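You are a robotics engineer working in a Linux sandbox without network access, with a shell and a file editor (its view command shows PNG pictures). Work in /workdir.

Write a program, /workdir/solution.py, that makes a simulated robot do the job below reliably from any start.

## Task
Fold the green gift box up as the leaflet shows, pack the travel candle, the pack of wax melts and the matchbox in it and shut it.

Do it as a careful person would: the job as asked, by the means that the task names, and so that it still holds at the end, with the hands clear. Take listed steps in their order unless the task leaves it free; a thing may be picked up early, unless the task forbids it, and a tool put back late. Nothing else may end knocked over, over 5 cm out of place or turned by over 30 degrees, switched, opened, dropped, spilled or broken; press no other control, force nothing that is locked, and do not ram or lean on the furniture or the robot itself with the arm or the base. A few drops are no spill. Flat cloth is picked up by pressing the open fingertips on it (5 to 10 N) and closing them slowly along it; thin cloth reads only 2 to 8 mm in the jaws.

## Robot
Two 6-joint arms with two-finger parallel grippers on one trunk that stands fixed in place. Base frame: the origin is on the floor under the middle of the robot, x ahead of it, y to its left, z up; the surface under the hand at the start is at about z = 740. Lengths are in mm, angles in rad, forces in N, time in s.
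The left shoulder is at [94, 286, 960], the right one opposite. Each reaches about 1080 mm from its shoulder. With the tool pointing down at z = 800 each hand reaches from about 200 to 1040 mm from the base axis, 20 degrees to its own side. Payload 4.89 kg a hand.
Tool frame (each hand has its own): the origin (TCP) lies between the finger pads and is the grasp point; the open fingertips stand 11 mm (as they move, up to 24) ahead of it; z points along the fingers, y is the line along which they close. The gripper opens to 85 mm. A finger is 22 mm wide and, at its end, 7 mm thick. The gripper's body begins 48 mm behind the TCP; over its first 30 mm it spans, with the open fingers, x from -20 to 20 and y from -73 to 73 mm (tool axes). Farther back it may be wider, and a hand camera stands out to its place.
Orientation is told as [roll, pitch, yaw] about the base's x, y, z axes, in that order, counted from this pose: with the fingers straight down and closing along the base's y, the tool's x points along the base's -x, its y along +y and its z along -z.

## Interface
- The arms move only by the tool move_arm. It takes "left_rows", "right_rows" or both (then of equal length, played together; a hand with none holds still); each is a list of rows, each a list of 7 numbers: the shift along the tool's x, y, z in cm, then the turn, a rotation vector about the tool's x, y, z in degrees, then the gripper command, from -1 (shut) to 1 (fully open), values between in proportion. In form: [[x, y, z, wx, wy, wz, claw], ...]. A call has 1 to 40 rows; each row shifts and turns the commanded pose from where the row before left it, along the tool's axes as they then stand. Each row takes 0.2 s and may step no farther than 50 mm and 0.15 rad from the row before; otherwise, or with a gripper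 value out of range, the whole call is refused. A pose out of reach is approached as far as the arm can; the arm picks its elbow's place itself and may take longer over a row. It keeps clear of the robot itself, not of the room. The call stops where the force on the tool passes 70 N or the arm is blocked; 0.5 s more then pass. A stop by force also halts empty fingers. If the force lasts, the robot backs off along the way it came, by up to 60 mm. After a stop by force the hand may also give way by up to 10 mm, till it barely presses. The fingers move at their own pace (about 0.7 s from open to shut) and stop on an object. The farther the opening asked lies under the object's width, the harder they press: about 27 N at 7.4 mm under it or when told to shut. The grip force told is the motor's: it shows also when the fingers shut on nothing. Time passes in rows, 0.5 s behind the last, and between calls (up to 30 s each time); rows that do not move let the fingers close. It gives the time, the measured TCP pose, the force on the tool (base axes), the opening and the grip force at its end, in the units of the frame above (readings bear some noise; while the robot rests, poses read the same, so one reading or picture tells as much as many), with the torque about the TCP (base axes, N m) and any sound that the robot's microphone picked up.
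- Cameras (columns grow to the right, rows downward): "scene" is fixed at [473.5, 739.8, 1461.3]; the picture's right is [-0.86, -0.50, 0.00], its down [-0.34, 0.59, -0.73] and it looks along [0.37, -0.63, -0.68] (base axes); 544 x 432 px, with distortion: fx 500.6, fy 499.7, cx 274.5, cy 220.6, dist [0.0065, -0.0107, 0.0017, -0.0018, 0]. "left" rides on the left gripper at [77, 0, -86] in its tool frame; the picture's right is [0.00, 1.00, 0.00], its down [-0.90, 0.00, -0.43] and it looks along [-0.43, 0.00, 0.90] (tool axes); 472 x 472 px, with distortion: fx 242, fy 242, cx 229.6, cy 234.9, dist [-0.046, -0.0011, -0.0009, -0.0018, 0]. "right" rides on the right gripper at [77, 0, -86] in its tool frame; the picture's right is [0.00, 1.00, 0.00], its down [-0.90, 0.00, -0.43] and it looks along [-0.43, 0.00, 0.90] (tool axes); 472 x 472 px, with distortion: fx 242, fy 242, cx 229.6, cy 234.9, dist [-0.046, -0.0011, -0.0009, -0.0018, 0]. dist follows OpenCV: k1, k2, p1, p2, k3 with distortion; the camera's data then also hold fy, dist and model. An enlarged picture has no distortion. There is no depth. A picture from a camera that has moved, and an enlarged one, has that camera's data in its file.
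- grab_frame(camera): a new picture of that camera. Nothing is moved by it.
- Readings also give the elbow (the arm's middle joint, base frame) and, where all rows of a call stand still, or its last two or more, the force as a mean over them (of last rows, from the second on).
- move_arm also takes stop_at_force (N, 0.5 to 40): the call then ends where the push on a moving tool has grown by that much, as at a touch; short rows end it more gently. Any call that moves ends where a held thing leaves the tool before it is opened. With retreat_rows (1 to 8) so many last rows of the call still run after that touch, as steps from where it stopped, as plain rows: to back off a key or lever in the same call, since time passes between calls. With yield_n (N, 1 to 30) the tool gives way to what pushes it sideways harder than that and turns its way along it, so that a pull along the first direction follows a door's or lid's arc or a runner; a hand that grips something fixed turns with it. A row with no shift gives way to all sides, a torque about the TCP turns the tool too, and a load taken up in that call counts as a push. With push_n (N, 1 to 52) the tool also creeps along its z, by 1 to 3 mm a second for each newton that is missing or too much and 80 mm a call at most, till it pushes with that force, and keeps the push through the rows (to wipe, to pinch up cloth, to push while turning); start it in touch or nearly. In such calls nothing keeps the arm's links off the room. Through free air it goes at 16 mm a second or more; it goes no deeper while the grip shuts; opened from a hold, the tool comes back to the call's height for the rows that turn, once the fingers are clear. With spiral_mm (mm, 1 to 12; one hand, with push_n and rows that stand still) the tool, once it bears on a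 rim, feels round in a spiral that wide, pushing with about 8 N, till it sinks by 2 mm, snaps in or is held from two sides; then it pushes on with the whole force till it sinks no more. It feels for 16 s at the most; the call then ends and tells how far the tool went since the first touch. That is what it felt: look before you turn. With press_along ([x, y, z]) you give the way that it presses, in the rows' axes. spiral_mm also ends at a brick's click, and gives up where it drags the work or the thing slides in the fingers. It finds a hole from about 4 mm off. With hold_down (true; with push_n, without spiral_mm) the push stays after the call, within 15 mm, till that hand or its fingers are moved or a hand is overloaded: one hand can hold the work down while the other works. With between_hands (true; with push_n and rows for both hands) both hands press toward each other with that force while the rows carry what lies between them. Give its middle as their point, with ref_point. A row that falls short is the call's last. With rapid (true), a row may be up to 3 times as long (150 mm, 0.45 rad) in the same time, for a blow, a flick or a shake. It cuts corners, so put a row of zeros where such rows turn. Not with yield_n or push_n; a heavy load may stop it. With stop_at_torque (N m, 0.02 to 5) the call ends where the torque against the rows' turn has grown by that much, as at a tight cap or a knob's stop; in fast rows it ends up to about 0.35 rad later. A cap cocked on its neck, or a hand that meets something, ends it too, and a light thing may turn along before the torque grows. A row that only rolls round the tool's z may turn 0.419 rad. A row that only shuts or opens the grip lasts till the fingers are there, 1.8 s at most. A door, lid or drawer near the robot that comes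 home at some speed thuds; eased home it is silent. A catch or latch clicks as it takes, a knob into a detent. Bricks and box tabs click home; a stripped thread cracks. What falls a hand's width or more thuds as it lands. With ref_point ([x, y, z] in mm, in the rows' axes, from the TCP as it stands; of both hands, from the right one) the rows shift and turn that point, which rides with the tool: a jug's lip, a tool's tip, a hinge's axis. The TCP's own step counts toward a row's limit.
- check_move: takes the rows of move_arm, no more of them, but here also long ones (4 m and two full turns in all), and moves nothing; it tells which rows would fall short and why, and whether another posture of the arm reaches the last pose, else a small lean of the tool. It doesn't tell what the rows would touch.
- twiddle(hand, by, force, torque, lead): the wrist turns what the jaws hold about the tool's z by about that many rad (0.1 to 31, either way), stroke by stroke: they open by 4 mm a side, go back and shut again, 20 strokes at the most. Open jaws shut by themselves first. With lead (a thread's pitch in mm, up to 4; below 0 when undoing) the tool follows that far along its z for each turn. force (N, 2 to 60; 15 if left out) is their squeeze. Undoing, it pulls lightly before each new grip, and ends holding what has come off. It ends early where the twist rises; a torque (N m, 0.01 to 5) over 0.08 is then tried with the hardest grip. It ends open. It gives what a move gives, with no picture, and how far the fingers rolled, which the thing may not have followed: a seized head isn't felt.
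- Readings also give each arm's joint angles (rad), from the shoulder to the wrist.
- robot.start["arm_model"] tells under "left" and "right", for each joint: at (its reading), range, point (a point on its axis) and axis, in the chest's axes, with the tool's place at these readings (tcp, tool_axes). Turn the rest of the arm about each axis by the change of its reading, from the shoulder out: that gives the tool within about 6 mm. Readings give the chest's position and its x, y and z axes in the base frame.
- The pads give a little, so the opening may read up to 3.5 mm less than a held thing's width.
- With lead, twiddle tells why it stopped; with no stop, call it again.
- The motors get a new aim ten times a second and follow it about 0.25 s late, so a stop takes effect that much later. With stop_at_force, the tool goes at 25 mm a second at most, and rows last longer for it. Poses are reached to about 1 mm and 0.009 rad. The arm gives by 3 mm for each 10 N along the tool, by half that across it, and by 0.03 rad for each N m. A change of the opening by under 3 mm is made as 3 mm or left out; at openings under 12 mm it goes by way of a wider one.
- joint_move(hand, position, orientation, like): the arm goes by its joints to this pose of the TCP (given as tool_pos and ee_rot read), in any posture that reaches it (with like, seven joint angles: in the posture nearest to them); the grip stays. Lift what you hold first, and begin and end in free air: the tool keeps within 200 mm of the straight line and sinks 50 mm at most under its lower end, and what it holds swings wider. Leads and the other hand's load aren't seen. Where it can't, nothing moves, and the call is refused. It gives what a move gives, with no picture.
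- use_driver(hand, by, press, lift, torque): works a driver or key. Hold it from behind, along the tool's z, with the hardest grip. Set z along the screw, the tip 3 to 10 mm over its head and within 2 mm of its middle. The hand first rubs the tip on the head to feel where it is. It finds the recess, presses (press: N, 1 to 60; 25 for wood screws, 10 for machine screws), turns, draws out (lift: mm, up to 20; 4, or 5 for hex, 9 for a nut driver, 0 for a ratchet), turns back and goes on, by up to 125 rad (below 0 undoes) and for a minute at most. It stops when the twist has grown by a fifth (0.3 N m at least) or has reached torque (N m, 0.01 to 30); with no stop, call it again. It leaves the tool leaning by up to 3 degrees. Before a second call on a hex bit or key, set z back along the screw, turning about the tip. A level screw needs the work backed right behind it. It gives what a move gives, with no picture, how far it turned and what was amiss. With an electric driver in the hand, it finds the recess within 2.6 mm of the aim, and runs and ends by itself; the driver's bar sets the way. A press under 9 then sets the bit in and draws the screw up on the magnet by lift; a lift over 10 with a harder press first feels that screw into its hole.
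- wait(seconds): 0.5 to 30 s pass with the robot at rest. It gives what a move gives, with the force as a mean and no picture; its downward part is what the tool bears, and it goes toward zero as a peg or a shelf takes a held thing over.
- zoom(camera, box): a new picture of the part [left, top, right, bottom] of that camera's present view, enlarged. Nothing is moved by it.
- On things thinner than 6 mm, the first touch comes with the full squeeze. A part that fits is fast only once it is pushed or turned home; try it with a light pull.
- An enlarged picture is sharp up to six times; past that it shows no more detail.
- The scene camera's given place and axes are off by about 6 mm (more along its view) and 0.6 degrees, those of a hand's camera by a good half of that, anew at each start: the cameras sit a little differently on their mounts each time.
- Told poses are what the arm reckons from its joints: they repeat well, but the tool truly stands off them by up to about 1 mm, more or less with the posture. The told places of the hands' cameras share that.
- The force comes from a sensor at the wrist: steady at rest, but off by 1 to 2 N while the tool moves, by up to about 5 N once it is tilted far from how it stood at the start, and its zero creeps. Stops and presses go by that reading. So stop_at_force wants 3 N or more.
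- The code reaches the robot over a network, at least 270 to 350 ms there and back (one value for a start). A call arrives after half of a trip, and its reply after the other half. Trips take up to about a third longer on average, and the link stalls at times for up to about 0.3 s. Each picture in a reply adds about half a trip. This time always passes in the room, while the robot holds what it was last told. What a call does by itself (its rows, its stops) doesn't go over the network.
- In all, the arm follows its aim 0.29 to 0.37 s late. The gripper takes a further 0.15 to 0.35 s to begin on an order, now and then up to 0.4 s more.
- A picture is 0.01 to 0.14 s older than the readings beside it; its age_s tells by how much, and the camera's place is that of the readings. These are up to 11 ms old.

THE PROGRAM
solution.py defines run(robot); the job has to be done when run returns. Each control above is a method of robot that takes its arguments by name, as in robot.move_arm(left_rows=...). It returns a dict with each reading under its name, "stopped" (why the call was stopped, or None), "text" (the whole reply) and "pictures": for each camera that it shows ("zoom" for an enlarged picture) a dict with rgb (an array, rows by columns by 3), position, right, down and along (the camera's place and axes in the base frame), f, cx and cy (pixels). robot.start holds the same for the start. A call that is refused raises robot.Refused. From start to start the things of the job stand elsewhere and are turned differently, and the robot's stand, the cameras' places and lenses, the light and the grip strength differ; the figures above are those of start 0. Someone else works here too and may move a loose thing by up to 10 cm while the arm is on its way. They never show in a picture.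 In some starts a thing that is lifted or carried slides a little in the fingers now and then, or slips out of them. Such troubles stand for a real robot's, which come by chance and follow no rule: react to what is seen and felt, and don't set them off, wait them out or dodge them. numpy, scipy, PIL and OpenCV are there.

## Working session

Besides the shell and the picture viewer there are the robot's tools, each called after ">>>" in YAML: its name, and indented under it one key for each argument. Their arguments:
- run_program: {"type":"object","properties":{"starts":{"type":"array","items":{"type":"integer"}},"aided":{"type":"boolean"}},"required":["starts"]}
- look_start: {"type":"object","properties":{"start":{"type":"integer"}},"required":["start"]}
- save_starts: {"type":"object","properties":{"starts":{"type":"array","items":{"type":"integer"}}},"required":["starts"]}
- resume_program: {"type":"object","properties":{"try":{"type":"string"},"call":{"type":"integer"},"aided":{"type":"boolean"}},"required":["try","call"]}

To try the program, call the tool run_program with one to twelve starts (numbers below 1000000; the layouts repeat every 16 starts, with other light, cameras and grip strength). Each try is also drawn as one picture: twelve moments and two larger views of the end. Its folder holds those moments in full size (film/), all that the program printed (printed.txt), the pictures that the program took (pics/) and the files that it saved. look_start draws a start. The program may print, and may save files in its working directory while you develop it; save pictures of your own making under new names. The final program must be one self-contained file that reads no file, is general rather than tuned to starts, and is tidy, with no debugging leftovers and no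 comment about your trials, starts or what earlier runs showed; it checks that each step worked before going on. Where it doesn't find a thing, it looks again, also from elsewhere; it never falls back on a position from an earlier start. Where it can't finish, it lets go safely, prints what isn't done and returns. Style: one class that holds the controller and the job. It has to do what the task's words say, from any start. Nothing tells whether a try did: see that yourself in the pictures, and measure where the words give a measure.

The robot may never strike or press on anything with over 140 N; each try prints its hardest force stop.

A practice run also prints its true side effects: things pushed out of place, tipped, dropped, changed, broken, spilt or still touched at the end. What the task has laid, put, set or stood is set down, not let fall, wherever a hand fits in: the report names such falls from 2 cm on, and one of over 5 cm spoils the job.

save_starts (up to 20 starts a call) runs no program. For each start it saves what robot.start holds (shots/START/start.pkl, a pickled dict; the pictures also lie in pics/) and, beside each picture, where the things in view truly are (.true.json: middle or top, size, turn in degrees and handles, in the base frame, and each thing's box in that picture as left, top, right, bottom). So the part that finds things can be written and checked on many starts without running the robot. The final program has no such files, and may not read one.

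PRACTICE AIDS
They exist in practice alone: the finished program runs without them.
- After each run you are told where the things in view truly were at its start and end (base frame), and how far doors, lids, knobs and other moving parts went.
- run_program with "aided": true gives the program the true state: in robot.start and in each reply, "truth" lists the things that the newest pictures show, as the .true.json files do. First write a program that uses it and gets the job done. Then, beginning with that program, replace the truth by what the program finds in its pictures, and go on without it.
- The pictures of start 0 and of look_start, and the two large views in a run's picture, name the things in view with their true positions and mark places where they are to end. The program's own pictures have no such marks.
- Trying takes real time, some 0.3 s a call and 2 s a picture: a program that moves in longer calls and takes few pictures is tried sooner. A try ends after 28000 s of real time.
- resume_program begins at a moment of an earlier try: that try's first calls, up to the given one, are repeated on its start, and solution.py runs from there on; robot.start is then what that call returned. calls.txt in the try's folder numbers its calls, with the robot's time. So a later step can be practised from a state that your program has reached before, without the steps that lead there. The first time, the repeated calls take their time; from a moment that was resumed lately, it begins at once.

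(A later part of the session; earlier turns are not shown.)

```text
truly, parts that move: green gift box right front ear turns from 90 (shut) to 0 (open) degrees: -0 at the start, -4.7 to 155 on the way, 90 at the end; green gift box left front ear turns from 90 (shut) to 0 (open) degrees: -0 at the start, -4.7 to 155.3 on the way, 89.5 at the end; green gift box right inner wall turns from 90 (shut) to 0 (open) degrees: 0 at the start, 0 to 96.4 on the way, 91 at the end; green gift box front wall turns from 90 (shut) to 0 (open) degrees: 0 at the start, -15.4 to 141.8 on the way, 89.4 at the end; green gift box right wall top turns from 90 (shut) to 0 (open) degrees: 0 at the start, 0 to 102.3 on the way, 89 at the end; green gift box right outer wall turns from 90 (shut) to 0 (open) degrees: -0 at the start, -0.5 to 90.6 on the way, 89.6 at the end; green gift box left outer wall turns from 90 (shut) to 0 (open) degrees: -0 at the start, -1.3 to 90.7 on the way, 89.6 at the end; green gift box left wall top turns from 90 (shut) to 0 (open) degrees: 0 at the start, 0 to 100.2 on the way, 88.6 at the end
Stopped, as the lid does not stay shut. Not done: shut the lid.

start 405: the program ran to its end; ended at 498 s after 184 calls; force stops 0; side effects: none; picture: runs/054_start405/film.png
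truly, at the start (base frame, mm): green gift box middle [749.0, 281.0, 741.0], turned -94.0 degrees; travel candle middle [907.0, 508.0, 753.0], turned 93.0 degrees; green gift box inside top [753.0, 280.0, 742.0], turned -94.0 degrees; pack of wax melts middle [716.0, -69.0, 749.0], turned -159.0 degrees; matchbox middle [705.0, -183.0, 748.0], turned 72.0 degrees; green gift box left front ear middle [675.0, 398.0, 741.0], turned to -0.0 degrees (shut 90.0, open 0.0); green gift box left outer wall middle [757.0, 401.0, 741.0], turned to -0.0 degrees (shut 90.0, open 0.0); green gift box left wall top middle [759.0, 434.0, 741.0], turned to 0.0 degrees (shut 90.0, open 0.0); green gift box left inner wall middle [761.0, 465.0, 741.0], turned to 0.0 degrees (shut 90.0, open 0.0); green gift box front wall middle [666.0, 286.0, 741.0], turned to 0.0 degrees (shut 90.0, open 0.0); green gift box left back ear middle [838.0, 387.0, 741.0], turned to 0.0 degrees (shut 90.0, open 0.0); green gift box back wall middle [832.0, 275.0, 741.0], turned to -0.0 degrees (shut 90.0, open 0.0); green gift box right inner wall middle [736.0, 96.0, 741.0], turned to 0.0 degrees (shut 90.0, open 0.0); green gift box right front ear middle [660.0, 175.0, 741.0], turned to -0.0 degrees (shut 90.0, open 0.0); green gift box left lid wing middle [923.0, 374.0, 741.0], turned to 0.0 degrees (shut 90.0, open 0.0); green gift box right wall top middle [739.0, 128.0, 741.0], turned to 0.0 degrees (shut 90.0, open 0.0)
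truly, at the end (base frame, mm): green gift box middle [694.0, 276.0, 741.0], turned -108.0 degrees; travel candle middle [907.0, 569.0, 753.0], turned 93.0 degrees; green gift box inside top [698.0, 275.0, 742.0], turned -108.0 degrees; pack of wax melts middle [716.0, -69.0, 749.0], turned -159.0 degrees; matchbox middle [705.0, -183.0, 748.0], turned 72.0 degrees; green gift box front wall middle [640.0, 294.0, 770.0], turned to 84.2 degrees (shut 90.0, open 0.0); green gift box left front ear middle [689.0, 369.0, 772.0], turned to 93.6 degrees (shut 90.0, open 0.0); green gift box right front ear middle [635.0, 202.0, 772.0], turned to 89.7 degrees (shut 90.0, open 0.0); green gift box right inner wall middle [662.0, 176.0, 803.0], turned to 70.8 degrees (shut 90.0, open 0.0); green gift box left outer wall middle [731.0, 391.0, 741.0], turned to 0.4 degrees (shut 90.0, open 0.0); green gift box left back ear middle [767.0, 346.0, 777.0], turned to 88.2 degrees (shut 90.0, open 0.0); green gift box left wall top middle [741.0, 422.0, 741.0], turned to 0.3 degrees (shut 90.0, open 0.0); green gift box left lid wing middle [821.0, 346.0, 844.0], turned to 0.6 degrees (shut 90.0, open 0.0); green gift box lid middle [788.0, 246.0, 843.0], turned to 13.4 degrees (shut 90.0, open 0.0); green gift box right wall top middle [654.0, 151.0, 788.0], turned to 34.8 degrees (shut 90.0, open 0.0); green gift box left inner wall middle [751.0, 452.0, 742.0], turned to 0.2 degrees (shut 90.0, open 0.0)
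truly, parts that move: green gift box left front ear turns from 90 (shut) to 0 (open) degrees: -0 at the start, -4.2 to 156.7 on the way, 93.6 at the end; green gift box left outer wall turns from 90 (shut) to 0 (open) degrees: -0 at the start, -0 to 0.7 on the way, 0.4 at the end; green gift box left wall top turns from 90 (shut) to 0 (open) degrees: 0 at the start, 0 to 0.4 on the way, 0.3 at the end; green gift box left inner wall turns from 90 (shut) to 0 (open) degrees: 0 at the start, 0 to 0.3 on the way, 0.2 at the end; green gift box front wall turns from 90 (shut) to 0 (open) degrees: 0 at the start, -17.3 to 141.4 on the way, 84.2 at the end; green gift box left back ear turns from 90 (shut) to 0 (open) degrees: 0 at the start, 0 to 154.6 on the way, 88.2 at the end; green gift box back wall turns from 90 (shut) to 0 (open) degrees: -0 at the start, -1.2 to 135.4 on the way, 59.7 at the end; green gift box right inner wall turns from 90 (shut) to 0 (open) degrees: 0 at the start, 0 to 120.6 on the way, 70.8 at the end
Stopped, as the right hand does not get hold of the box. Not done: raise the side walls and roll the inner walls in; lock the side walls; pack the things; fold the lid's wings; fold the tuck flap; shut the lid.

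start 407: the program ran to its end; ended at 957 s after 329 calls; force stops 0; side effects: none; picture: runs/054_start407/film.png
truly, at the start (base frame, mm): green gift box middle [780.0, 54.0, 741.0], turned -71.0 degrees; travel candle middle [743.0, 371.0, 753.0], turned 78.0 degrees; green gift box inside top [784.0, 56.0, 742.0], turned -71.0 degrees; pack of wax melts middle [989.0, -210.0, 749.0], turned -33.0 degrees; matchbox middle [722.0, -204.0, 748.0], turned -7.0 degrees; green gift box left inner wall middle [721.0, 230.0, 741.0], turned to 0.0 degrees (shut 90.0, open 0.0); green gift box left wall top middle [731.0, 200.0, 741.0], turned to 0.0 degrees (shut 90.0, open 0.0); green gift box left front ear middle [667.0, 135.0, 741.0], turned to -0.0 degrees (shut 90.0, open 0.0); green gift box left outer wall middle [741.0, 169.0, 741.0], turned to -0.0 degrees (shut 90.0, open 0.0); green gift box right inner wall middle [839.0, -121.0, 741.0], turned to 0.0 degrees (shut 90.0, open 0.0); green gift box right front ear middle [738.0, -78.0, 741.0], turned to -0.0 degrees (shut 90.0, open 0.0); green gift box right wall top middle [828.0, -91.0, 741.0], turned to 0.0 degrees (shut 90.0, open 0.0); green gift box left back ear middle [822.0, 186.0, 741.0], turned to 0.0 degrees (shut 90.0, open 0.0); green gift box right outer wall middle [818.0, -60.0, 741.0], turned to -0.0 degrees (shut 90.0, open 0.0); green gift box front wall middle [701.0, 28.0, 741.0], turned to 0.0 degrees (shut 90.0, open 0.0); green gift box left lid wing middle [905.0, 207.0, 741.0], turned to 0.0 degrees (shut 90.0, open 0.0)
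truly, at the end (base frame, mm): green gift box middle [700.0, 51.0, 741.0], turned -91.0 degrees; travel candle middle [715.0, 7.0, 755.0], turned 98.0 degrees; green gift box inside top [704.0, 51.0, 742.0], turned -91.0 degrees; pack of wax melts middle [707.0, 100.0, 751.0], turned 0.0 degrees; green gift box right wall top middle [700.0, -37.0, 801.0], turned to 89.2 degrees (shut 90.0, open 0.0); green gift box right back ear middle [729.0, -38.0, 769.0], turned to 89.7 degrees (shut 90.0, open 0.0); green gift box right outer wall middle [700.0, -40.0, 771.0], turned to 89.6 degrees (shut 90.0, open 0.0); green gift box right lid wing middle [699.0, -31.0, 777.0], turned to 90.1 degrees (shut 90.0, open 0.0); green gift box right inner wall middle [700.0, -35.0, 772.0], turned to 91.1 degrees (shut 90.0, open 0.0); green gift box right front ear middle [669.0, -37.0, 770.0], turned to 89.7 degrees (shut 90.0, open 0.0); green gift box lid middle [700.0, 51.0, 799.0], turned to 91.1 degrees (shut 90.0, open 0.0); green gift box back wall middle [753.0, 51.0, 771.0], turned to 91.1 degrees (shut 90.0, open 0.0); green gift box left wall top middle [701.0, 140.0, 801.0], turned to 88.8 degrees (shut 90.0, open 0.0); green gift box tuck flap middle [649.0, 52.0, 770.0], turned to 88.5 degrees (shut 90.0, open 0.0); green gift box front wall middle [647.0, 52.0, 771.0], turned to 89.3 degrees (shut 90.0, open 0.0); green gift box left front ear middle [671.0, 140.0, 770.0], turned to 89.5 degrees (shut 90.0, open 0.0)
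truly, parts that move: green gift box left inner wall turns from 90 (shut) to 0 (open) degrees: 0 at the start, 0 to 102.6 on the way, 91.4 at the end; green gift box left wall top turns from 90 (shut) to 0 (open) degrees: 0 at the start, 0 to 101.6 on the way, 88.8 at the end; green gift box left front ear turns from 90 (shut) to 0 (open) degrees: -0 at the start, -4.4 to 154.7 on the way, 89.5 at the end; green gift box left outer wall turns from 90 (shut) to 0 (open) degrees: -0 at the start, -0.3 to 90.4 on the way, 89.6 at the end; green gift box right inner wall turns from 90 (shut) to 0 (open) degrees: 0 at the start, 0 to 99.5 on the way, 91.1 at the end; green gift box right front ear turns from 90 (shut) to 0 (open) degrees: -0 at the start, -4.4 to 154.9 on the way, 89.7 at the end; green gift box right wall top turns from 90 (shut) to 0 (open) degrees: 0 at the start, 0 to 101.8 on the way, 89.2 at the end; green gift box left back ear turns from 90 (shut) to 0 (open) degrees: 0 at the start, -0.2 to 162.9 on the way, 89.5 at the end
The box is folded, packed and shut.

start 408: the program ran to its end; ended at 113 s after 28 calls; force stops 1, the hardest at 88 N; side effects: none; picture: runs/054_start408/film.png
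truly, at the start (base frame, mm): green gift box middle [754.0, 198.0, 741.0], turned -150.0 degrees; travel candle middle [1022.0, 209.0, 753.0], turned -24.0 degrees; green gift box inside top [756.0, 195.0, 742.0], turned -150.0 degrees; pack of wax melts middle [800.0, -167.0, 749.0], turned -13.0 degrees; matchbox middle [623.0, -9.0, 748.0], turned 17.0 degrees; green gift box front wall middle [712.0, 270.0, 741.0], turned to 0.0 degrees (shut 90.0, open 0.0); green gift box right front ear middle [616.0, 213.0, 741.0], turned to -0.0 degrees (shut 90.0, open 0.0); green gift box right outer wall middle [649.0, 138.0, 741.0], turned to -0.0 degrees (shut 90.0, open 0.0); green gift box left front ear middle [809.0, 325.0, 741.0], turned to -0.0 degrees (shut 90.0, open 0.0); green gift box right wall top middle [621.0, 121.0, 741.0], turned to 0.0 degrees (shut 90.0, open 0.0); green gift box right inner wall middle [594.0, 105.0, 741.0], turned to 0.0 degrees (shut 90.0, open 0.0); green gift box left outer wall middle [858.0, 259.0, 741.0], turned to -0.0 degrees (shut 90.0, open 0.0); green gift box right back ear middle [698.0, 71.0, 741.0], turned to 0.0 degrees (shut 90.0, open 0.0); green gift box right lid wing middle [747.0, 1.0, 741.0], turned to 0.0 degrees (shut 90.0, open 0.0); green gift box back wall middle [796.0, 126.0, 741.0], turned to -0.0 degrees (shut 90.0, open 0.0); green gift box left wall top middle [886.0, 275.0, 741.0], turned to 0.0 degrees (shut 90.0, open 0.0)
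truly, at the end (base frame, mm): green gift box middle [754.0, 198.0, 741.0], turned -150.0 degrees; travel candle middle [1004.0, 389.0, 753.0], turned -24.0 degrees; green gift box inside top [756.0, 195.0, 742.0], turned -150.0 degrees; pack of wax melts middle [800.0, -167.0, 749.0], turned -13.0 degrees; matchbox middle [623.0, -9.0, 748.0], turned 17.0 degrees; green gift box right inner wall middle [594.0, 105.0, 741.0], turned to 0.0 degrees (shut 90.0, open 0.0); green gift box right wall top middle [621.0, 121.0, 741.0], turned to 0.0 degrees (shut 90.0, open 0.0); green gift box right back ear middle [698.0, 71.0, 741.0], turned to 0.0 degrees (shut 90.0, open 0.0); green gift box left inner wall middle [914.0, 291.0, 741.0], turned to 0.0 degrees (shut 90.0, open 0.0); green gift box right outer wall middle [649.0, 138.0, 741.0], turned to -0.0 degrees (shut 90.0, open 0.0); green gift box right lid wing middle [747.0, 1.0, 741.0], turned to 0.0 degrees (shut 90.0, open 0.0); green gift box left wall top middle [886.0, 275.0, 741.0], turned to 0.0 degrees (shut 90.0, open 0.0); green gift box left front ear middle [809.0, 325.0, 741.0], turned to -0.0 degrees (shut 90.0, open 0.0); green gift box left outer wall middle [858.0, 259.0, 741.0], turned to -0.0 degrees (shut 90.0, open 0.0); green gift box right front ear middle [616.0, 213.0, 741.0], turned to -0.0 degrees (shut 90.0, open 0.0); green gift box back wall middle [796.0, 126.0, 741.0], turned to -0.0 degrees (shut 90.0, open 0.0)
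truly, parts that move: green gift box front wall turns from 90 (shut) to 0 (open) degrees: 0 at the start, 0 to 0 on the way, 0 at the end; green gift box right front ear turns from 90 (shut) to 0 (open) degrees: -0 at the start, -0 to -0 on the way, -0 at the end; green gift box right outer wall turns from 90 (shut) to 0 (open) degrees: -0 at the start, -0 to -0 on the way, -0 at the end; green gift box left front ear turns from 90 (shut) to 0 (open) degrees: -0 at the start, -0 to -0 on the way, -0 at the end; green gift box right wall top turns from 90 (shut) to 0 (open) degrees: 0 at the start, 0 to 0 on the way, 0 at the end; green gift box right inner wall turns from 90 (shut) to 0 (open) degrees: 0 at the start, 0 to 0 on the way, 0 at the end; green gift box left outer wall turns from 90 (shut) to 0 (open) degrees: -0 at the start, -0 to -0 on the way, -0 at the end; green gift box right back ear turns from 90 (shut) to 0 (open) degrees: 0 at the start, 0 to 0 on the way, 0 at the end
Stopped, as the right hand did not arrive. Not done: take up the blank; raise the front and back walls; fold the ears in; raise the side walls and roll the inner walls in; lock the side walls; pack the things; fold the lid's wings; fold the tuck flap; shut the lid.

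start 409: the program ran to its end; ended at 1062 s after 370 calls; force stops 0; side effects: none; picture: runs/054_start409/film.png
truly, at the start (base frame, mm): green gift box middle [833.0, 138.0, 741.0], turned 55.0 degrees; travel candle middle [919.0, 521.0, 753.0], turned 122.0 degrees; green gift box inside top [830.0, 140.0, 742.0], turned 55.0 degrees; pack of wax melts middle [837.0, -109.0, 749.0], turned 22.0 degrees; matchbox middle [932.0, -132.0, 748.0], turned 69.0 degrees; green gift box tuck flap middle [632.0, 278.0, 741.0], turned to -0.0 degrees (shut 90.0, open 0.0); green gift box right lid wing middle [756.0, 320.0, 741.0], turned to 0.0 degrees (shut 90.0, open 0.0); green gift box lid middle [697.0, 233.0, 741.0], turned to -0.0 degrees (shut 90.0, open 0.0); green gift box right back ear middle [830.0, 277.0, 741.0], turned to 0.0 degrees (shut 90.0, open 0.0); green gift box left lid wing middle [636.0, 148.0, 741.0], turned to 0.0 degrees (shut 90.0, open 0.0); green gift box back wall middle [764.0, 186.0, 741.0], turned to -0.0 degrees (shut 90.0, open 0.0); green gift box left back ear middle [702.0, 93.0, 741.0], turned to 0.0 degrees (shut 90.0, open 0.0); green gift box right outer wall middle [902.0, 237.0, 741.0], turned to -0.0 degrees (shut 90.0, open 0.0)
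truly, at the end (base frame, mm): green gift box middle [744.0, 150.0, 741.0], turned -90.0 degrees; travel candle middle [761.0, 101.0, 755.0], turned 93.0 degrees; green gift box inside top [748.0, 150.0, 742.0], turned -90.0 degrees; pack of wax melts middle [745.0, 202.0, 751.0], turned 8.0 degrees; matchbox middle [744.0, 156.0, 750.0], turned 1.0 degrees; green gift box right wall top middle [745.0, 61.0, 801.0], turned to 89.3 degrees (shut 90.0, open 0.0); green gift box right front ear middle [714.0, 61.0, 770.0], turned to 89.5 degrees (shut 90.0, open 0.0); green gift box right outer wall middle [745.0, 59.0, 771.0], turned to 89.6 degrees (shut 90.0, open 0.0); green gift box right lid wing middle [744.0, 68.0, 777.0], turned to 91.6 degrees (shut 90.0, open 0.0); green gift box right inner wall middle [745.0, 63.0, 772.0], turned to 91.0 degrees (shut 90.0, open 0.0); green gift box right back ear middle [774.0, 61.0, 769.0], turned to 89.8 degrees (shut 90.0, open 0.0); green gift box lid middle [744.0, 150.0, 799.0], turned to 91.0 degrees (shut 90.0, open 0.0); green gift box front wall middle [690.0, 149.0, 771.0], turned to 89.3 degrees (shut 90.0, open 0.0); green gift box tuck flap middle [692.0, 149.0, 770.0], turned to 88.6 degrees (shut 90.0, open 0.0); green gift box back wall middle [797.0, 150.0, 771.0], turned to 91.1 degrees (shut 90.0, open 0.0); green gift box left wall top middle [743.0, 238.0, 801.0], turned to 89.3 degrees (shut 90.0, open 0.0)
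truly, parts that move: green gift box tuck flap turns from 90 (shut) to 0 (open) degrees: -0 at the start, -0.1 to 117 on the way, 88.6 at the end; green gift box right lid wing turns from 90 (shut) to 0 (open) degrees: 0 at the start, 0 to 155.4 on the way, 91.6 at the end; green gift box lid turns from 90 (shut) to 0 (open) degrees: -0 at the start, -17.1 to 91 on the way, 91 at the end; green gift box right back ear turns from 90 (shut) to 0 (open) degrees: 0 at the start, 0 to 163 on the way, 89.8 at the end; green gift box left lid wing turns from 90 (shut) to 0 (open) degrees: 0 at the start, -0.5 to 157.3 on the way, 92.9 at the end; green gift box back wall turns from 90 (shut) to 0 (open) degrees: -0 at the start, -1.3 to 137.4 on the way, 91.1 at the end; green gift box left back ear turns from 90 (shut) to 0 (open) degrees: 0 at the start, 0 to 161.8 on the way, 89.5 at the end; green gift box right outer wall turns from 90 (shut) to 0 (open) degrees: -0 at the start, -0.6 to 90.5 on the way, 89.6 at the end
The box is folded, packed and shut.

start 410: the program ran to its end; ended at 929 s after 332 calls; force stops 0; side effects: none; picture: runs/054_start410/film.png
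truly, at the start (base frame, mm): green gift box middle [728.0, 95.0, 741.0], turned -67.0 degrees; travel candle middle [903.0, 563.0, 753.0], turned 62.0 degrees; green gift box inside top [732.0, 96.0, 742.0], turned -67.0 degrees; pack of wax melts middle [756.0, -161.0, 749.0], turned 41.0 degrees; matchbox middle [641.0, -277.0, 748.0], turned 120.0 degrees; green gift box left inner wall middle [656.0, 265.0, 741.0], turned to 0.0 degrees (shut 90.0, open 0.0); green gift box left wall top middle [669.0, 236.0, 741.0], turned to 0.0 degrees (shut 90.0, open 0.0); green gift box left outer wall middle [681.0, 206.0, 741.0], turned to -0.0 degrees (shut 90.0, open 0.0); green gift box left back ear middle [760.0, 230.0, 741.0], turned to 0.0 degrees (shut 90.0, open 0.0); green gift box left front ear middle [609.0, 166.0, 741.0], turned to -0.0 degrees (shut 90.0, open 0.0); green gift box left lid wing middle [841.0, 256.0, 741.0], turned to 0.0 degrees (shut 90.0, open 0.0); green gift box back wall middle [805.0, 127.0, 741.0], turned to -0.0 degrees (shut 90.0, open 0.0); green gift box front wall middle [652.0, 62.0, 741.0], turned to 0.0 degrees (shut 90.0, open 0.0); green gift box lid middle [881.0, 159.0, 741.0], turned to -0.0 degrees (shut 90.0, open 0.0); green gift box tuck flap middle [954.0, 190.0, 741.0], turned to -0.0 degrees (shut 90.0, open 0.0); green gift box right front ear middle [697.0, -40.0, 741.0], turned to -0.0 degrees (shut 90.0, open 0.0)
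truly, at the end (base frame, mm): green gift box middle [697.0, 94.0, 741.0], turned -85.0 degrees; travel candle middle [715.0, 50.0, 755.0], turned 65.0 degrees; green gift box inside top [701.0, 94.0, 742.0], turned -85.0 degrees; pack of wax melts middle [698.0, 146.0, 751.0], turned 6.0 degrees; green gift box right wall top middle [705.0, 5.0, 801.0], turned to 89.5 degrees (shut 90.0, open 0.0); green gift box right outer wall middle [705.0, 3.0, 771.0], turned to 89.6 degrees (shut 90.0, open 0.0); green gift box right back ear middle [735.0, 8.0, 769.0], turned to 89.9 degrees (shut 90.0, open 0.0); green gift box right lid wing middle [704.0, 12.0, 777.0], turned to 90.9 degrees (shut 90.0, open 0.0); green gift box right inner wall middle [705.0, 8.0, 772.0], turned to 90.8 degrees (shut 90.0, open 0.0); green gift box right front ear middle [675.0, 3.0, 770.0], turned to 89.8 degrees (shut 90.0, open 0.0); green gift box lid middle [697.0, 94.0, 799.0], turned to 91.0 degrees (shut 90.0, open 0.0); green gift box back wall middle [750.0, 98.0, 771.0], turned to 91.1 degrees (shut 90.0, open 0.0); green gift box left wall top middle [689.0, 182.0, 801.0], turned to 88.6 degrees (shut 90.0, open 0.0); green gift box tuck flap middle [645.0, 89.0, 770.0], turned to 88.6 degrees (shut 90.0, open 0.0); green gift box front wall middle [643.0, 89.0, 771.0], turned to 89.3 degrees (shut 90.0, open 0.0); green gift box left outer wall middle [689.0, 184.0, 771.0], turned to 89.6 degrees (shut 90.0, open 0.0)
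truly, parts that move: green gift box left inner wall turns from 90 (shut) to 0 (open) degrees: 0 at the start, 0 to 103.9 on the way, 91.5 at the end; green gift box left wall top turns from 90 (shut) to 0 (open) degrees: 0 at the start, 0 to 96.7 on the way, 88.6 at the end; green gift box left outer wall turns from 90 (shut) to 0 (open) degrees: -0 at the start, -0.9 to 90.6 on the way, 89.6 at the end; green gift box left back ear turns from 90 (shut) to 0 (open) degrees: 0 at the start, 0 to 164.5 on the way, 89.5 at the end; green gift box left front ear turns from 90 (shut) to 0 (open) degrees: -0 at the start, -4.1 to 154.6 on the way, 89.5 at the end; green gift box left lid wing turns from 90 (shut) to 0 (open) degrees: 0 at the start, 0 to 155.8 on the way, 91.4 at the end; green gift box back wall turns from 90 (shut) to 0 (open) degrees: -0 at the start, -0.6 to 138.6 on the way, 91.1 at the end; green gift box front wall turns from 90 (shut) to 0 (open) degrees: 0 at the start, -16.4 to 141.3 on the way, 89.3 at the end
The box is folded, packed and shut.

start 412: the program ran to its end; ended at 875 s after 301 calls; force stops 0; side effects: none; picture: runs/054_start412/film.png
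truly, at the start (base frame, mm): green gift box middle [721.0, 20.0, 741.0], turned -88.0 degrees; travel candle middle [937.0, 387.0, 753.0], turned 25.0 degrees; green gift box inside top [725.0, 21.0, 742.0], turned -88.0 degrees; pack of wax melts middle [914.0, -263.0, 749.0], turned -16.0 degrees; matchbox middle [844.0, -174.0, 748.0], turned 133.0 degrees; green gift box left inner wall middle [715.0, 205.0, 741.0], turned to 0.0 degrees (shut 90.0, open 0.0); green gift box left wall top middle [716.0, 174.0, 741.0], turned to 0.0 degrees (shut 90.0, open 0.0); green gift box right inner wall middle [727.0, -165.0, 741.0], turned to 0.0 degrees (shut 90.0, open 0.0); green gift box left front ear middle [635.0, 130.0, 741.0], turned to -0.0 degrees (shut 90.0, open 0.0); green gift box left outer wall middle [717.0, 141.0, 741.0], turned to -0.0 degrees (shut 90.0, open 0.0); green gift box right wall top middle [726.0, -133.0, 741.0], turned to 0.0 degrees (shut 90.0, open 0.0); green gift box right front ear middle [643.0, -94.0, 741.0], turned to -0.0 degrees (shut 90.0, open 0.0); green gift box right outer wall middle [725.0, -100.0, 741.0], turned to -0.0 degrees (shut 90.0, open 0.0); green gift box left back ear middle [799.0, 135.0, 741.0], turned to 0.0 degrees (shut 90.0, open 0.0); green gift box right back ear middle [806.0, -89.0, 741.0], turned to 0.0 degrees (shut 90.0, open 0.0); green gift box left lid wing middle [884.0, 131.0, 741.0], turned to 0.0 degrees (shut 90.0, open 0.0)
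truly, at the end (base frame, mm): green gift box middle [688.0, 53.0, 741.0], turned -91.0 degrees; travel candle middle [702.0, 6.0, 755.0], turned 22.0 degrees; green gift box inside top [692.0, 53.0, 742.0], turned -91.0 degrees; pack of wax melts middle [691.0, 108.0, 751.0], turned 3.0 degrees; matchbox middle [683.0, 60.0, 750.0], turned 180.0 degrees; green gift box right wall top middle [686.0, -36.0, 801.0], turned to 88.9 degrees (shut 90.0, open 0.0); green gift box right front ear middle [656.0, -35.0, 770.0], turned to 90.0 degrees (shut 90.0, open 0.0); green gift box right outer wall middle [686.0, -38.0, 771.0], turned to 89.6 degrees (shut 90.0, open 0.0); green gift box right lid wing middle [686.0, -28.0, 777.0], turned to 92.7 degrees (shut 90.0, open 0.0); green gift box right inner wall middle [686.0, -33.0, 772.0], turned to 91.4 degrees (shut 90.0, open 0.0); green gift box right back ear middle [716.0, -36.0, 769.0], turned to 90.0 degrees (shut 90.0, open 0.0); green gift box lid middle [688.0, 53.0, 799.0], turned to 91.0 degrees (shut 90.0, open 0.0); green gift box front wall middle [634.0, 54.0, 771.0], turned to 89.3 degrees (shut 90.0, open 0.0); green gift box tuck flap middle [636.0, 54.0, 770.0], turned to 88.6 degrees (shut 90.0, open 0.0); green gift box left wall top middle [689.0, 142.0, 801.0], turned to 89.0 degrees (shut 90.0, open 0.0); green gift box back wall middle [741.0, 52.0, 771.0], turned to 91.1 degrees (shut 90.0, open 0.0)
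truly, parts that move: green gift box left inner wall turns from 90 (shut) to 0 (open) degrees: 0 at the start, 0 to 104.2 on the way, 91.1 at the end; green gift box left wall top turns from 90 (shut) to 0 (open) degrees: 0 at the start, 0 to 96 on the way, 89 at the end; green gift box right inner wall turns from 90 (shut) to 0 (open) degrees: 0 at the start, 0 to 105.6 on the way, 91.4 at the end; green gift box left front ear turns from 90 (shut) to 0 (open) degrees: -0 at the start, -4.4 to 155.2 on the way, 89.5 at the end; green gift box left outer wall turns from 90 (shut) to 0 (open) degrees: -0 at the start, -0.6 to 90.9 on the way, 89.6 at the end; green gift box right wall top turns from 90 (shut) to 0 (open) degrees: 0 at the start, 0 to 102.3 on the way, 88.9 at the end; green gift box right front ear turns from 90 (shut) to 0 (open) degrees: -0 at the start, -4.4 to 155.8 on the way, 90 at the end; green gift box right outer wall turns from 90 (shut) to 0 (open) degrees: -0 at the start, -0.5 to 90.5 on the way, 89.6 at the end
The box is folded, packed and shut.

start 413: the program ran to its end; ended at 969 s after 344 calls; force stops 0; side effects: none; picture: runs/054_start413/film.png
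truly, at the start (base frame, mm): green gift box middle [639.0, -489.0, 741.0], turned -83.0 degrees; travel candle middle [901.0, -233.0, 753.0], turned 76.0 degrees; green gift box inside top [643.0, -489.0, 742.0], turned -83.0 degrees; pack of wax melts middle [407.0, -792.0, 749.0], turned -95.0 degrees; matchbox middle [459.0, -533.0, 748.0], turned 36.0 degrees; green gift box left inner wall middle [617.0, -306.0, 741.0], turned to 0.0 degrees (shut 90.0, open 0.0); green gift box front wall middle [556.0, -499.0, 741.0], turned to 0.0 degrees (shut 90.0, open 0.0); green gift box left wall top middle [621.0, -337.0, 741.0], turned to 0.0 degrees (shut 90.0, open 0.0); green gift box left front ear middle [544.0, -388.0, 741.0], turned to -0.0 degrees (shut 90.0, open 0.0); green gift box right front ear middle [570.0, -610.0, 741.0], turned to -0.0 degrees (shut 90.0, open 0.0); green gift box left outer wall middle [625.0, -369.0, 741.0], turned to -0.0 degrees (shut 90.0, open 0.0); green gift box left back ear middle [707.0, -369.0, 741.0], turned to 0.0 degrees (shut 90.0, open 0.0); green gift box right outer wall middle [653.0, -610.0, 741.0], turned to -0.0 degrees (shut 90.0, open 0.0); green gift box left lid wing middle [792.0, -366.0, 741.0], turned to 0.0 degrees (shut 90.0, open 0.0)
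truly, at the end (base frame, mm): green gift box middle [600.0, -364.0, 741.0], turned -99.0 degrees; travel candle middle [611.0, -411.0, 755.0], turned 31.0 degrees; green gift box inside top [604.0, -365.0, 742.0], turned -99.0 degrees; green gift box left wall top middle [614.0, -277.0, 801.0], turned to 88.0 degrees (shut 90.0, open 0.0); green gift box left outer wall middle [615.0, -274.0, 771.0], turned to 89.6 degrees (shut 90.0, open 0.0); green gift box left front ear middle [584.0, -272.0, 770.0], turned to 89.7 degrees (shut 90.0, open 0.0); green gift box left lid wing middle [613.0, -283.0, 777.0], turned to 91.6 degrees (shut 90.0, open 0.0); green gift box left inner wall middle [614.0, -279.0, 772.0], turned to 92.3 degrees (shut 90.0, open 0.0); green gift box left back ear middle [643.0, -282.0, 769.0], turned to 89.7 degrees (shut 90.0, open 0.0); green gift box lid middle [600.0, -364.0, 799.0], turned to 91.0 degrees (shut 90.0, open 0.0); green gift box front wall middle [547.0, -355.0, 771.0], turned to 89.3 degrees (shut 90.0, open 0.0); green gift box tuck flap middle [549.0, -356.0, 770.0], turned to 88.6 degrees (shut 90.0, open 0.0); green gift box back wall middle [652.0, -373.0, 771.0], turned to 91.1 degrees (shut 90.0, open 0.0); green gift box right wall top middle [585.0, -452.0, 801.0], turned to 87.2 degrees (shut 90.0, open 0.0); leaflet middle [804.0, -837.0, 873.0], turned -133.0 degrees; green gift box right outer wall middle [585.0, -454.0, 771.0], turned to 89.6 degrees (shut 90.0, open 0.0)
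truly, parts that move: green gift box left inner wall turns from 90 (shut) to 0 (open) degrees: 0 at the start, 0 to 94.8 on the way, 92.3 at the end; green gift box front wall turns from 90 (shut) to 0 (open) degrees: 0 at the start, -16 to 142.1 on the way, 89.3 at the end; green gift box left wall top turns from 90 (shut) to 0 (open) degrees: 0 at the start, 0 to 103 on the way, 88 at the end; green gift box left front ear turns from 90 (shut) to 0 (open) degrees: -0 at the start, -4.9 to 155.1 on the way, 89.7 at the end; green gift box right front ear turns from 90 (shut) to 0 (open) degrees: -0 at the start, -4.9 to 155.6 on the way, 89.5 at the end; green gift box left outer wall turns from 90 (shut) to 0 (open) degrees: -0 at the start, -0 to 90.5 on the way, 89.6 at the end; green gift box left back ear turns from 90 (shut) to 0 (open) degrees: 0 at the start, 0 to 161.2 on the way, 89.7 at the end; green gift box right outer wall turns from 90 (shut) to 0 (open) degrees: -0 at the start, -0.6 to 90.6 on the way, 89.6 at the end
The box is folded, packed and shut.

start 414: the program ran to its end; ended at 994 s after 337 calls; force stops 0; side effects: none; picture: runs/054_start414/film.png
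truly, at the start (base frame, mm): green gift box middle [760.0, -353.0, 741.0], turned -86.0 degrees; travel candle middle [986.0, -86.0, 753.0], turned -27.0 degrees; green gift box inside top [764.0, -353.0, 742.0], turned -86.0 degrees; pack of wax melts middle [638.0, -646.0, 749.0], turned -127.0 degrees; matchbox middle [565.0, -361.0, 748.0], turned 120.0 degrees; green gift box left inner wall middle [747.0, -168.0, 741.0], turned to 0.0 degrees (shut 90.0, open 0.0); green gift box left front ear middle [670.0, -247.0, 741.0], turned to -0.0 degrees (shut 90.0, open 0.0); green gift box left wall top middle [749.0, -200.0, 741.0], turned to 0.0 degrees (shut 90.0, open 0.0); green gift box right front ear middle [686.0, -470.0, 741.0], turned to -0.0 degrees (shut 90.0, open 0.0); green gift box left outer wall middle [751.0, -232.0, 741.0], turned to -0.0 degrees (shut 90.0, open 0.0); green gift box front wall middle [677.0, -359.0, 741.0], turned to 0.0 degrees (shut 90.0, open 0.0)
truly, at the end (base frame, mm): green gift box middle [570.0, -386.0, 741.0], turned -100.0 degrees; travel candle middle [578.0, -433.0, 755.0], turned -37.0 degrees; green gift box inside top [574.0, -387.0, 742.0], turned -100.0 degrees; matchbox middle [557.0, -376.0, 750.0], turned 169.0 degrees; green gift box left wall top middle [585.0, -299.0, 801.0], turned to 89.0 degrees (shut 90.0, open 0.0); green gift box left outer wall middle [586.0, -297.0, 771.0], turned to 89.6 degrees (shut 90.0, open 0.0); green gift box left lid wing middle [584.0, -305.0, 777.0], turned to 90.0 degrees (shut 90.0, open 0.0); green gift box left inner wall middle [585.0, -301.0, 772.0], turned to 91.3 degrees (shut 90.0, open 0.0); green gift box left front ear middle [555.0, -294.0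, 770.0], turned to 89.5 degrees (shut 90.0, open 0.0); green gift box lid middle [570.0, -386.0, 799.0], turned to 91.0 degrees (shut 90.0, open 0.0); green gift box right wall top middle [554.0, -474.0, 801.0], turned to 88.9 degrees (shut 90.0, open 0.0); green gift box front wall middle [517.0, -377.0, 771.0], turned to 89.3 degrees (shut 90.0, open 0.0); green gift box tuck flap middle [519.0, -377.0, 770.0], turned to 88.6 degrees (shut 90.0, open 0.0); green gift box back wall middle [622.0, -396.0, 771.0], turned to 91.1 degrees (shut 90.0, open 0.0); green gift box right outer wall middle [554.0, -476.0, 771.0], turned to 89.6 degrees (shut 90.0, open 0.0); green gift box right front ear middle [525.0, -468.0, 770.0], turned to 89.5 degrees (shut 90.0, open 0.0)
truly, parts that move: green gift box left inner wall turns from 90 (shut) to 0 (open) degrees: 0 at the start, 0 to 97.7 on the way, 91.3 at the end; green gift box left front ear turns from 90 (shut) to 0 (open) degrees: -0 at the start, -4.1 to 154.4 on the way, 89.5 at the end; green gift box left wall top turns from 90 (shut) to 0 (open) degrees: 0 at the start, 0 to 96.9 on the way, 89 at the end; green gift box right front ear turns from 90 (shut) to 0 (open) degrees: -0 at the start, -4.1 to 154.7 on the way, 89.5 at the end; green gift box left outer wall turns from 90 (shut) to 0 (open) degrees: -0 at the start, -0 to 90.8 on the way, 89.6 at the end; green gift box front wall turns from 90 (shut) to 0 (open) degrees: 0 at the start, -15.6 to 141.3 on the way, 89.3 at the end; green gift box left back ear turns from 90 (shut) to 0 (open) degrees: 0 at the start, 0 to 162.3 on the way, 89.6 at the end; green gift box left lid wing turns from 90 (shut) to 0 (open) degrees: 0 at the start, 0 to 151.8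 on the way, 90 at the end
The box is folded, packed and shut.

start 415: the program ran to its end; ended at 937 s after 321 calls; force stops 0; side effects: none; picture: runs/054_start415/film.png
truly, at the start (base frame, mm): green gift box middle [755.0, 193.0, 741.0], turned -33.0 degrees; travel candle middle [685.0, 551.0, 753.0], turned 175.0 degrees; green gift box inside top [758.0, 196.0, 742.0], turned -33.0 degrees; pack of wax melts middle [877.0, -54.0, 749.0], turned -110.0 degrees; matchbox middle [779.0, -209.0, 748.0], turned -56.0 degrees; green gift box left lid wing middle [757.0, 390.0, 741.0], turned to 0.0 degrees (shut 90.0, open 0.0); green gift box left back ear middle [706.0, 322.0, 741.0], turned to 0.0 degrees (shut 90.0, open 0.0); green gift box left inner wall middle [600.0, 293.0, 741.0], turned to -0.0 degrees (shut 90.0, open 0.0); green gift box left wall top middle [626.0, 276.0, 741.0], turned to -0.0 degrees (shut 90.0, open 0.0); green gift box left outer wall middle [654.0, 258.0, 741.0], turned to -0.0 degrees (shut 90.0, open 0.0); green gift box lid middle [845.0, 332.0, 741.0], turned to -0.0 degrees (shut 90.0, open 0.0); green gift box back wall middle [801.0, 263.0, 741.0], turned to -0.0 degrees (shut 90.0, open 0.0); green gift box tuck flap middle [888.0, 399.0, 741.0], turned to -0.0 degrees (shut 90.0, open 0.0); green gift box left front ear middle [617.0, 184.0, 741.0], turned to -0.0 degrees (shut 90.0, open 0.0); green gift box front wall middle [711.0, 123.0, 741.0], turned to 0.0 degrees (shut 90.0, open 0.0); green gift box right front ear middle [805.0, 64.0, 741.0], turned to -0.0 degrees (shut 90.0, open 0.0)
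truly, at the end (base frame, mm): green gift box middle [697.0, 191.0, 741.0], turned -90.0 degrees; travel candle middle [711.0, 147.0, 755.0], turned 137.0 degrees; green gift box inside top [701.0, 191.0, 742.0], turned -90.0 degrees; pack of wax melts middle [711.0, 243.0, 751.0], turned -2.0 degrees; green gift box right wall top middle [697.0, 102.0, 801.0], turned to 87.5 degrees (shut 90.0, open 0.0); green gift box right front ear middle [667.0, 102.0, 770.0], turned to 89.9 degrees (shut 90.0, open 0.0); green gift box right outer wall middle [697.0, 100.0, 771.0], turned to 89.6 degrees (shut 90.0, open 0.0); green gift box right lid wing middle [697.0, 111.0, 777.0], turned to 95.2 degrees (shut 90.0, open 0.0); green gift box right inner wall middle [697.0, 105.0, 772.0], turned to 92.8 degrees (shut 90.0, open 0.0); green gift box right back ear middle [727.0, 103.0, 769.0], turned to 89.9 degrees (shut 90.0, open 0.0); green gift box lid middle [697.0, 191.0, 799.0], turned to 91.0 degrees (shut 90.0, open 0.0); green gift box front wall middle [643.0, 191.0, 771.0], turned to 89.3 degrees (shut 90.0, open 0.0); green gift box tuck flap middle [645.0, 191.0, 770.0], turned to 88.6 degrees (shut 90.0, open 0.0); green gift box back wall middle [750.0, 191.0, 771.0], turned to 91.1 degrees (shut 90.0, open 0.0); green gift box left wall top middle [696.0, 280.0, 801.0], turned to 88.6 degrees (shut 90.0, open 0.0); green gift box left back ear middle [726.0, 280.0, 769.0], turned to 89.5 degrees (shut 90.0, open 0.0)
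truly, parts that move: green gift box left lid wing turns from 90 (shut) to 0 (open) degrees: 0 at the start, 0 to 156.4 on the way, 92.5 at the end; green gift box left back ear turns from 90 (shut) to 0 (open) degrees: 0 at the start, 0 to 162.8 on the way, 89.5 at the end; green gift box left inner wall turns from 90 (shut) to 0 (open) degrees: -0 at the start, -0 to 107.1 on the way, 91.5 at the end; green gift box left wall top turns from 90 (shut) to 0 (open) degrees: -0 at the start, -0 to 103.3 on the way, 88.6 at the end; green gift box left outer wall turns from 90 (shut) to 0 (open) degrees: -0 at the start, -0.8 to 90.4 on the way, 89.6 at the end; green gift box lid turns from 90 (shut) to 0 (open) degrees: -0 at the start, -27.2 to 91 on the way, 91 at the end; green gift box back wall turns from 90 (shut) to 0 (open) degrees: -0 at the start, -1.3 to 138 on the way, 91.1 at the end; green gift box tuck flap turns from 90 (shut) to 0 (open) degrees: -0 at the start, -0.1 to 121.8 on the way, 88.6 at the end
The box is folded, packed and shut.
```

```bash
cd /workdir; tail -14 runs/054_start408/calls.txt | tr '\n' ';'; ls runs/054_start408/pics/*.png | xargs -n1 basename | tr '\n' ' '; ls runs/054_start408/film
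```

```text
15 84.4 s zoom;16 86.5 s move_arm;17 88.7 s move_arm;18 90.9 s move_arm;19 92.5 s move_arm;20 96.2 s move_arm;21 98.8 s move_arm;22 101.4 s move_arm;23 102.8 s move_arm;24 105.0 s move_arm;25 106.4 s move_arm;26 109.3 s move_arm;27 111.0 s move_arm;28 112.6 s move_arm;000_left.png 000_right.png 000_scene.png 002_zoom.png 015_zoom.png 016_scene.png 019_zoom.png 020_scene.png 022_zoom.png 00_0s.png
01_18s.png
02_31s.png
03_42s.png
04_48s.png
05_71s.png
06_76s.png
07_86s.png
08_93s.png
09_99s.png
10_111s.png
11_113s.png
```

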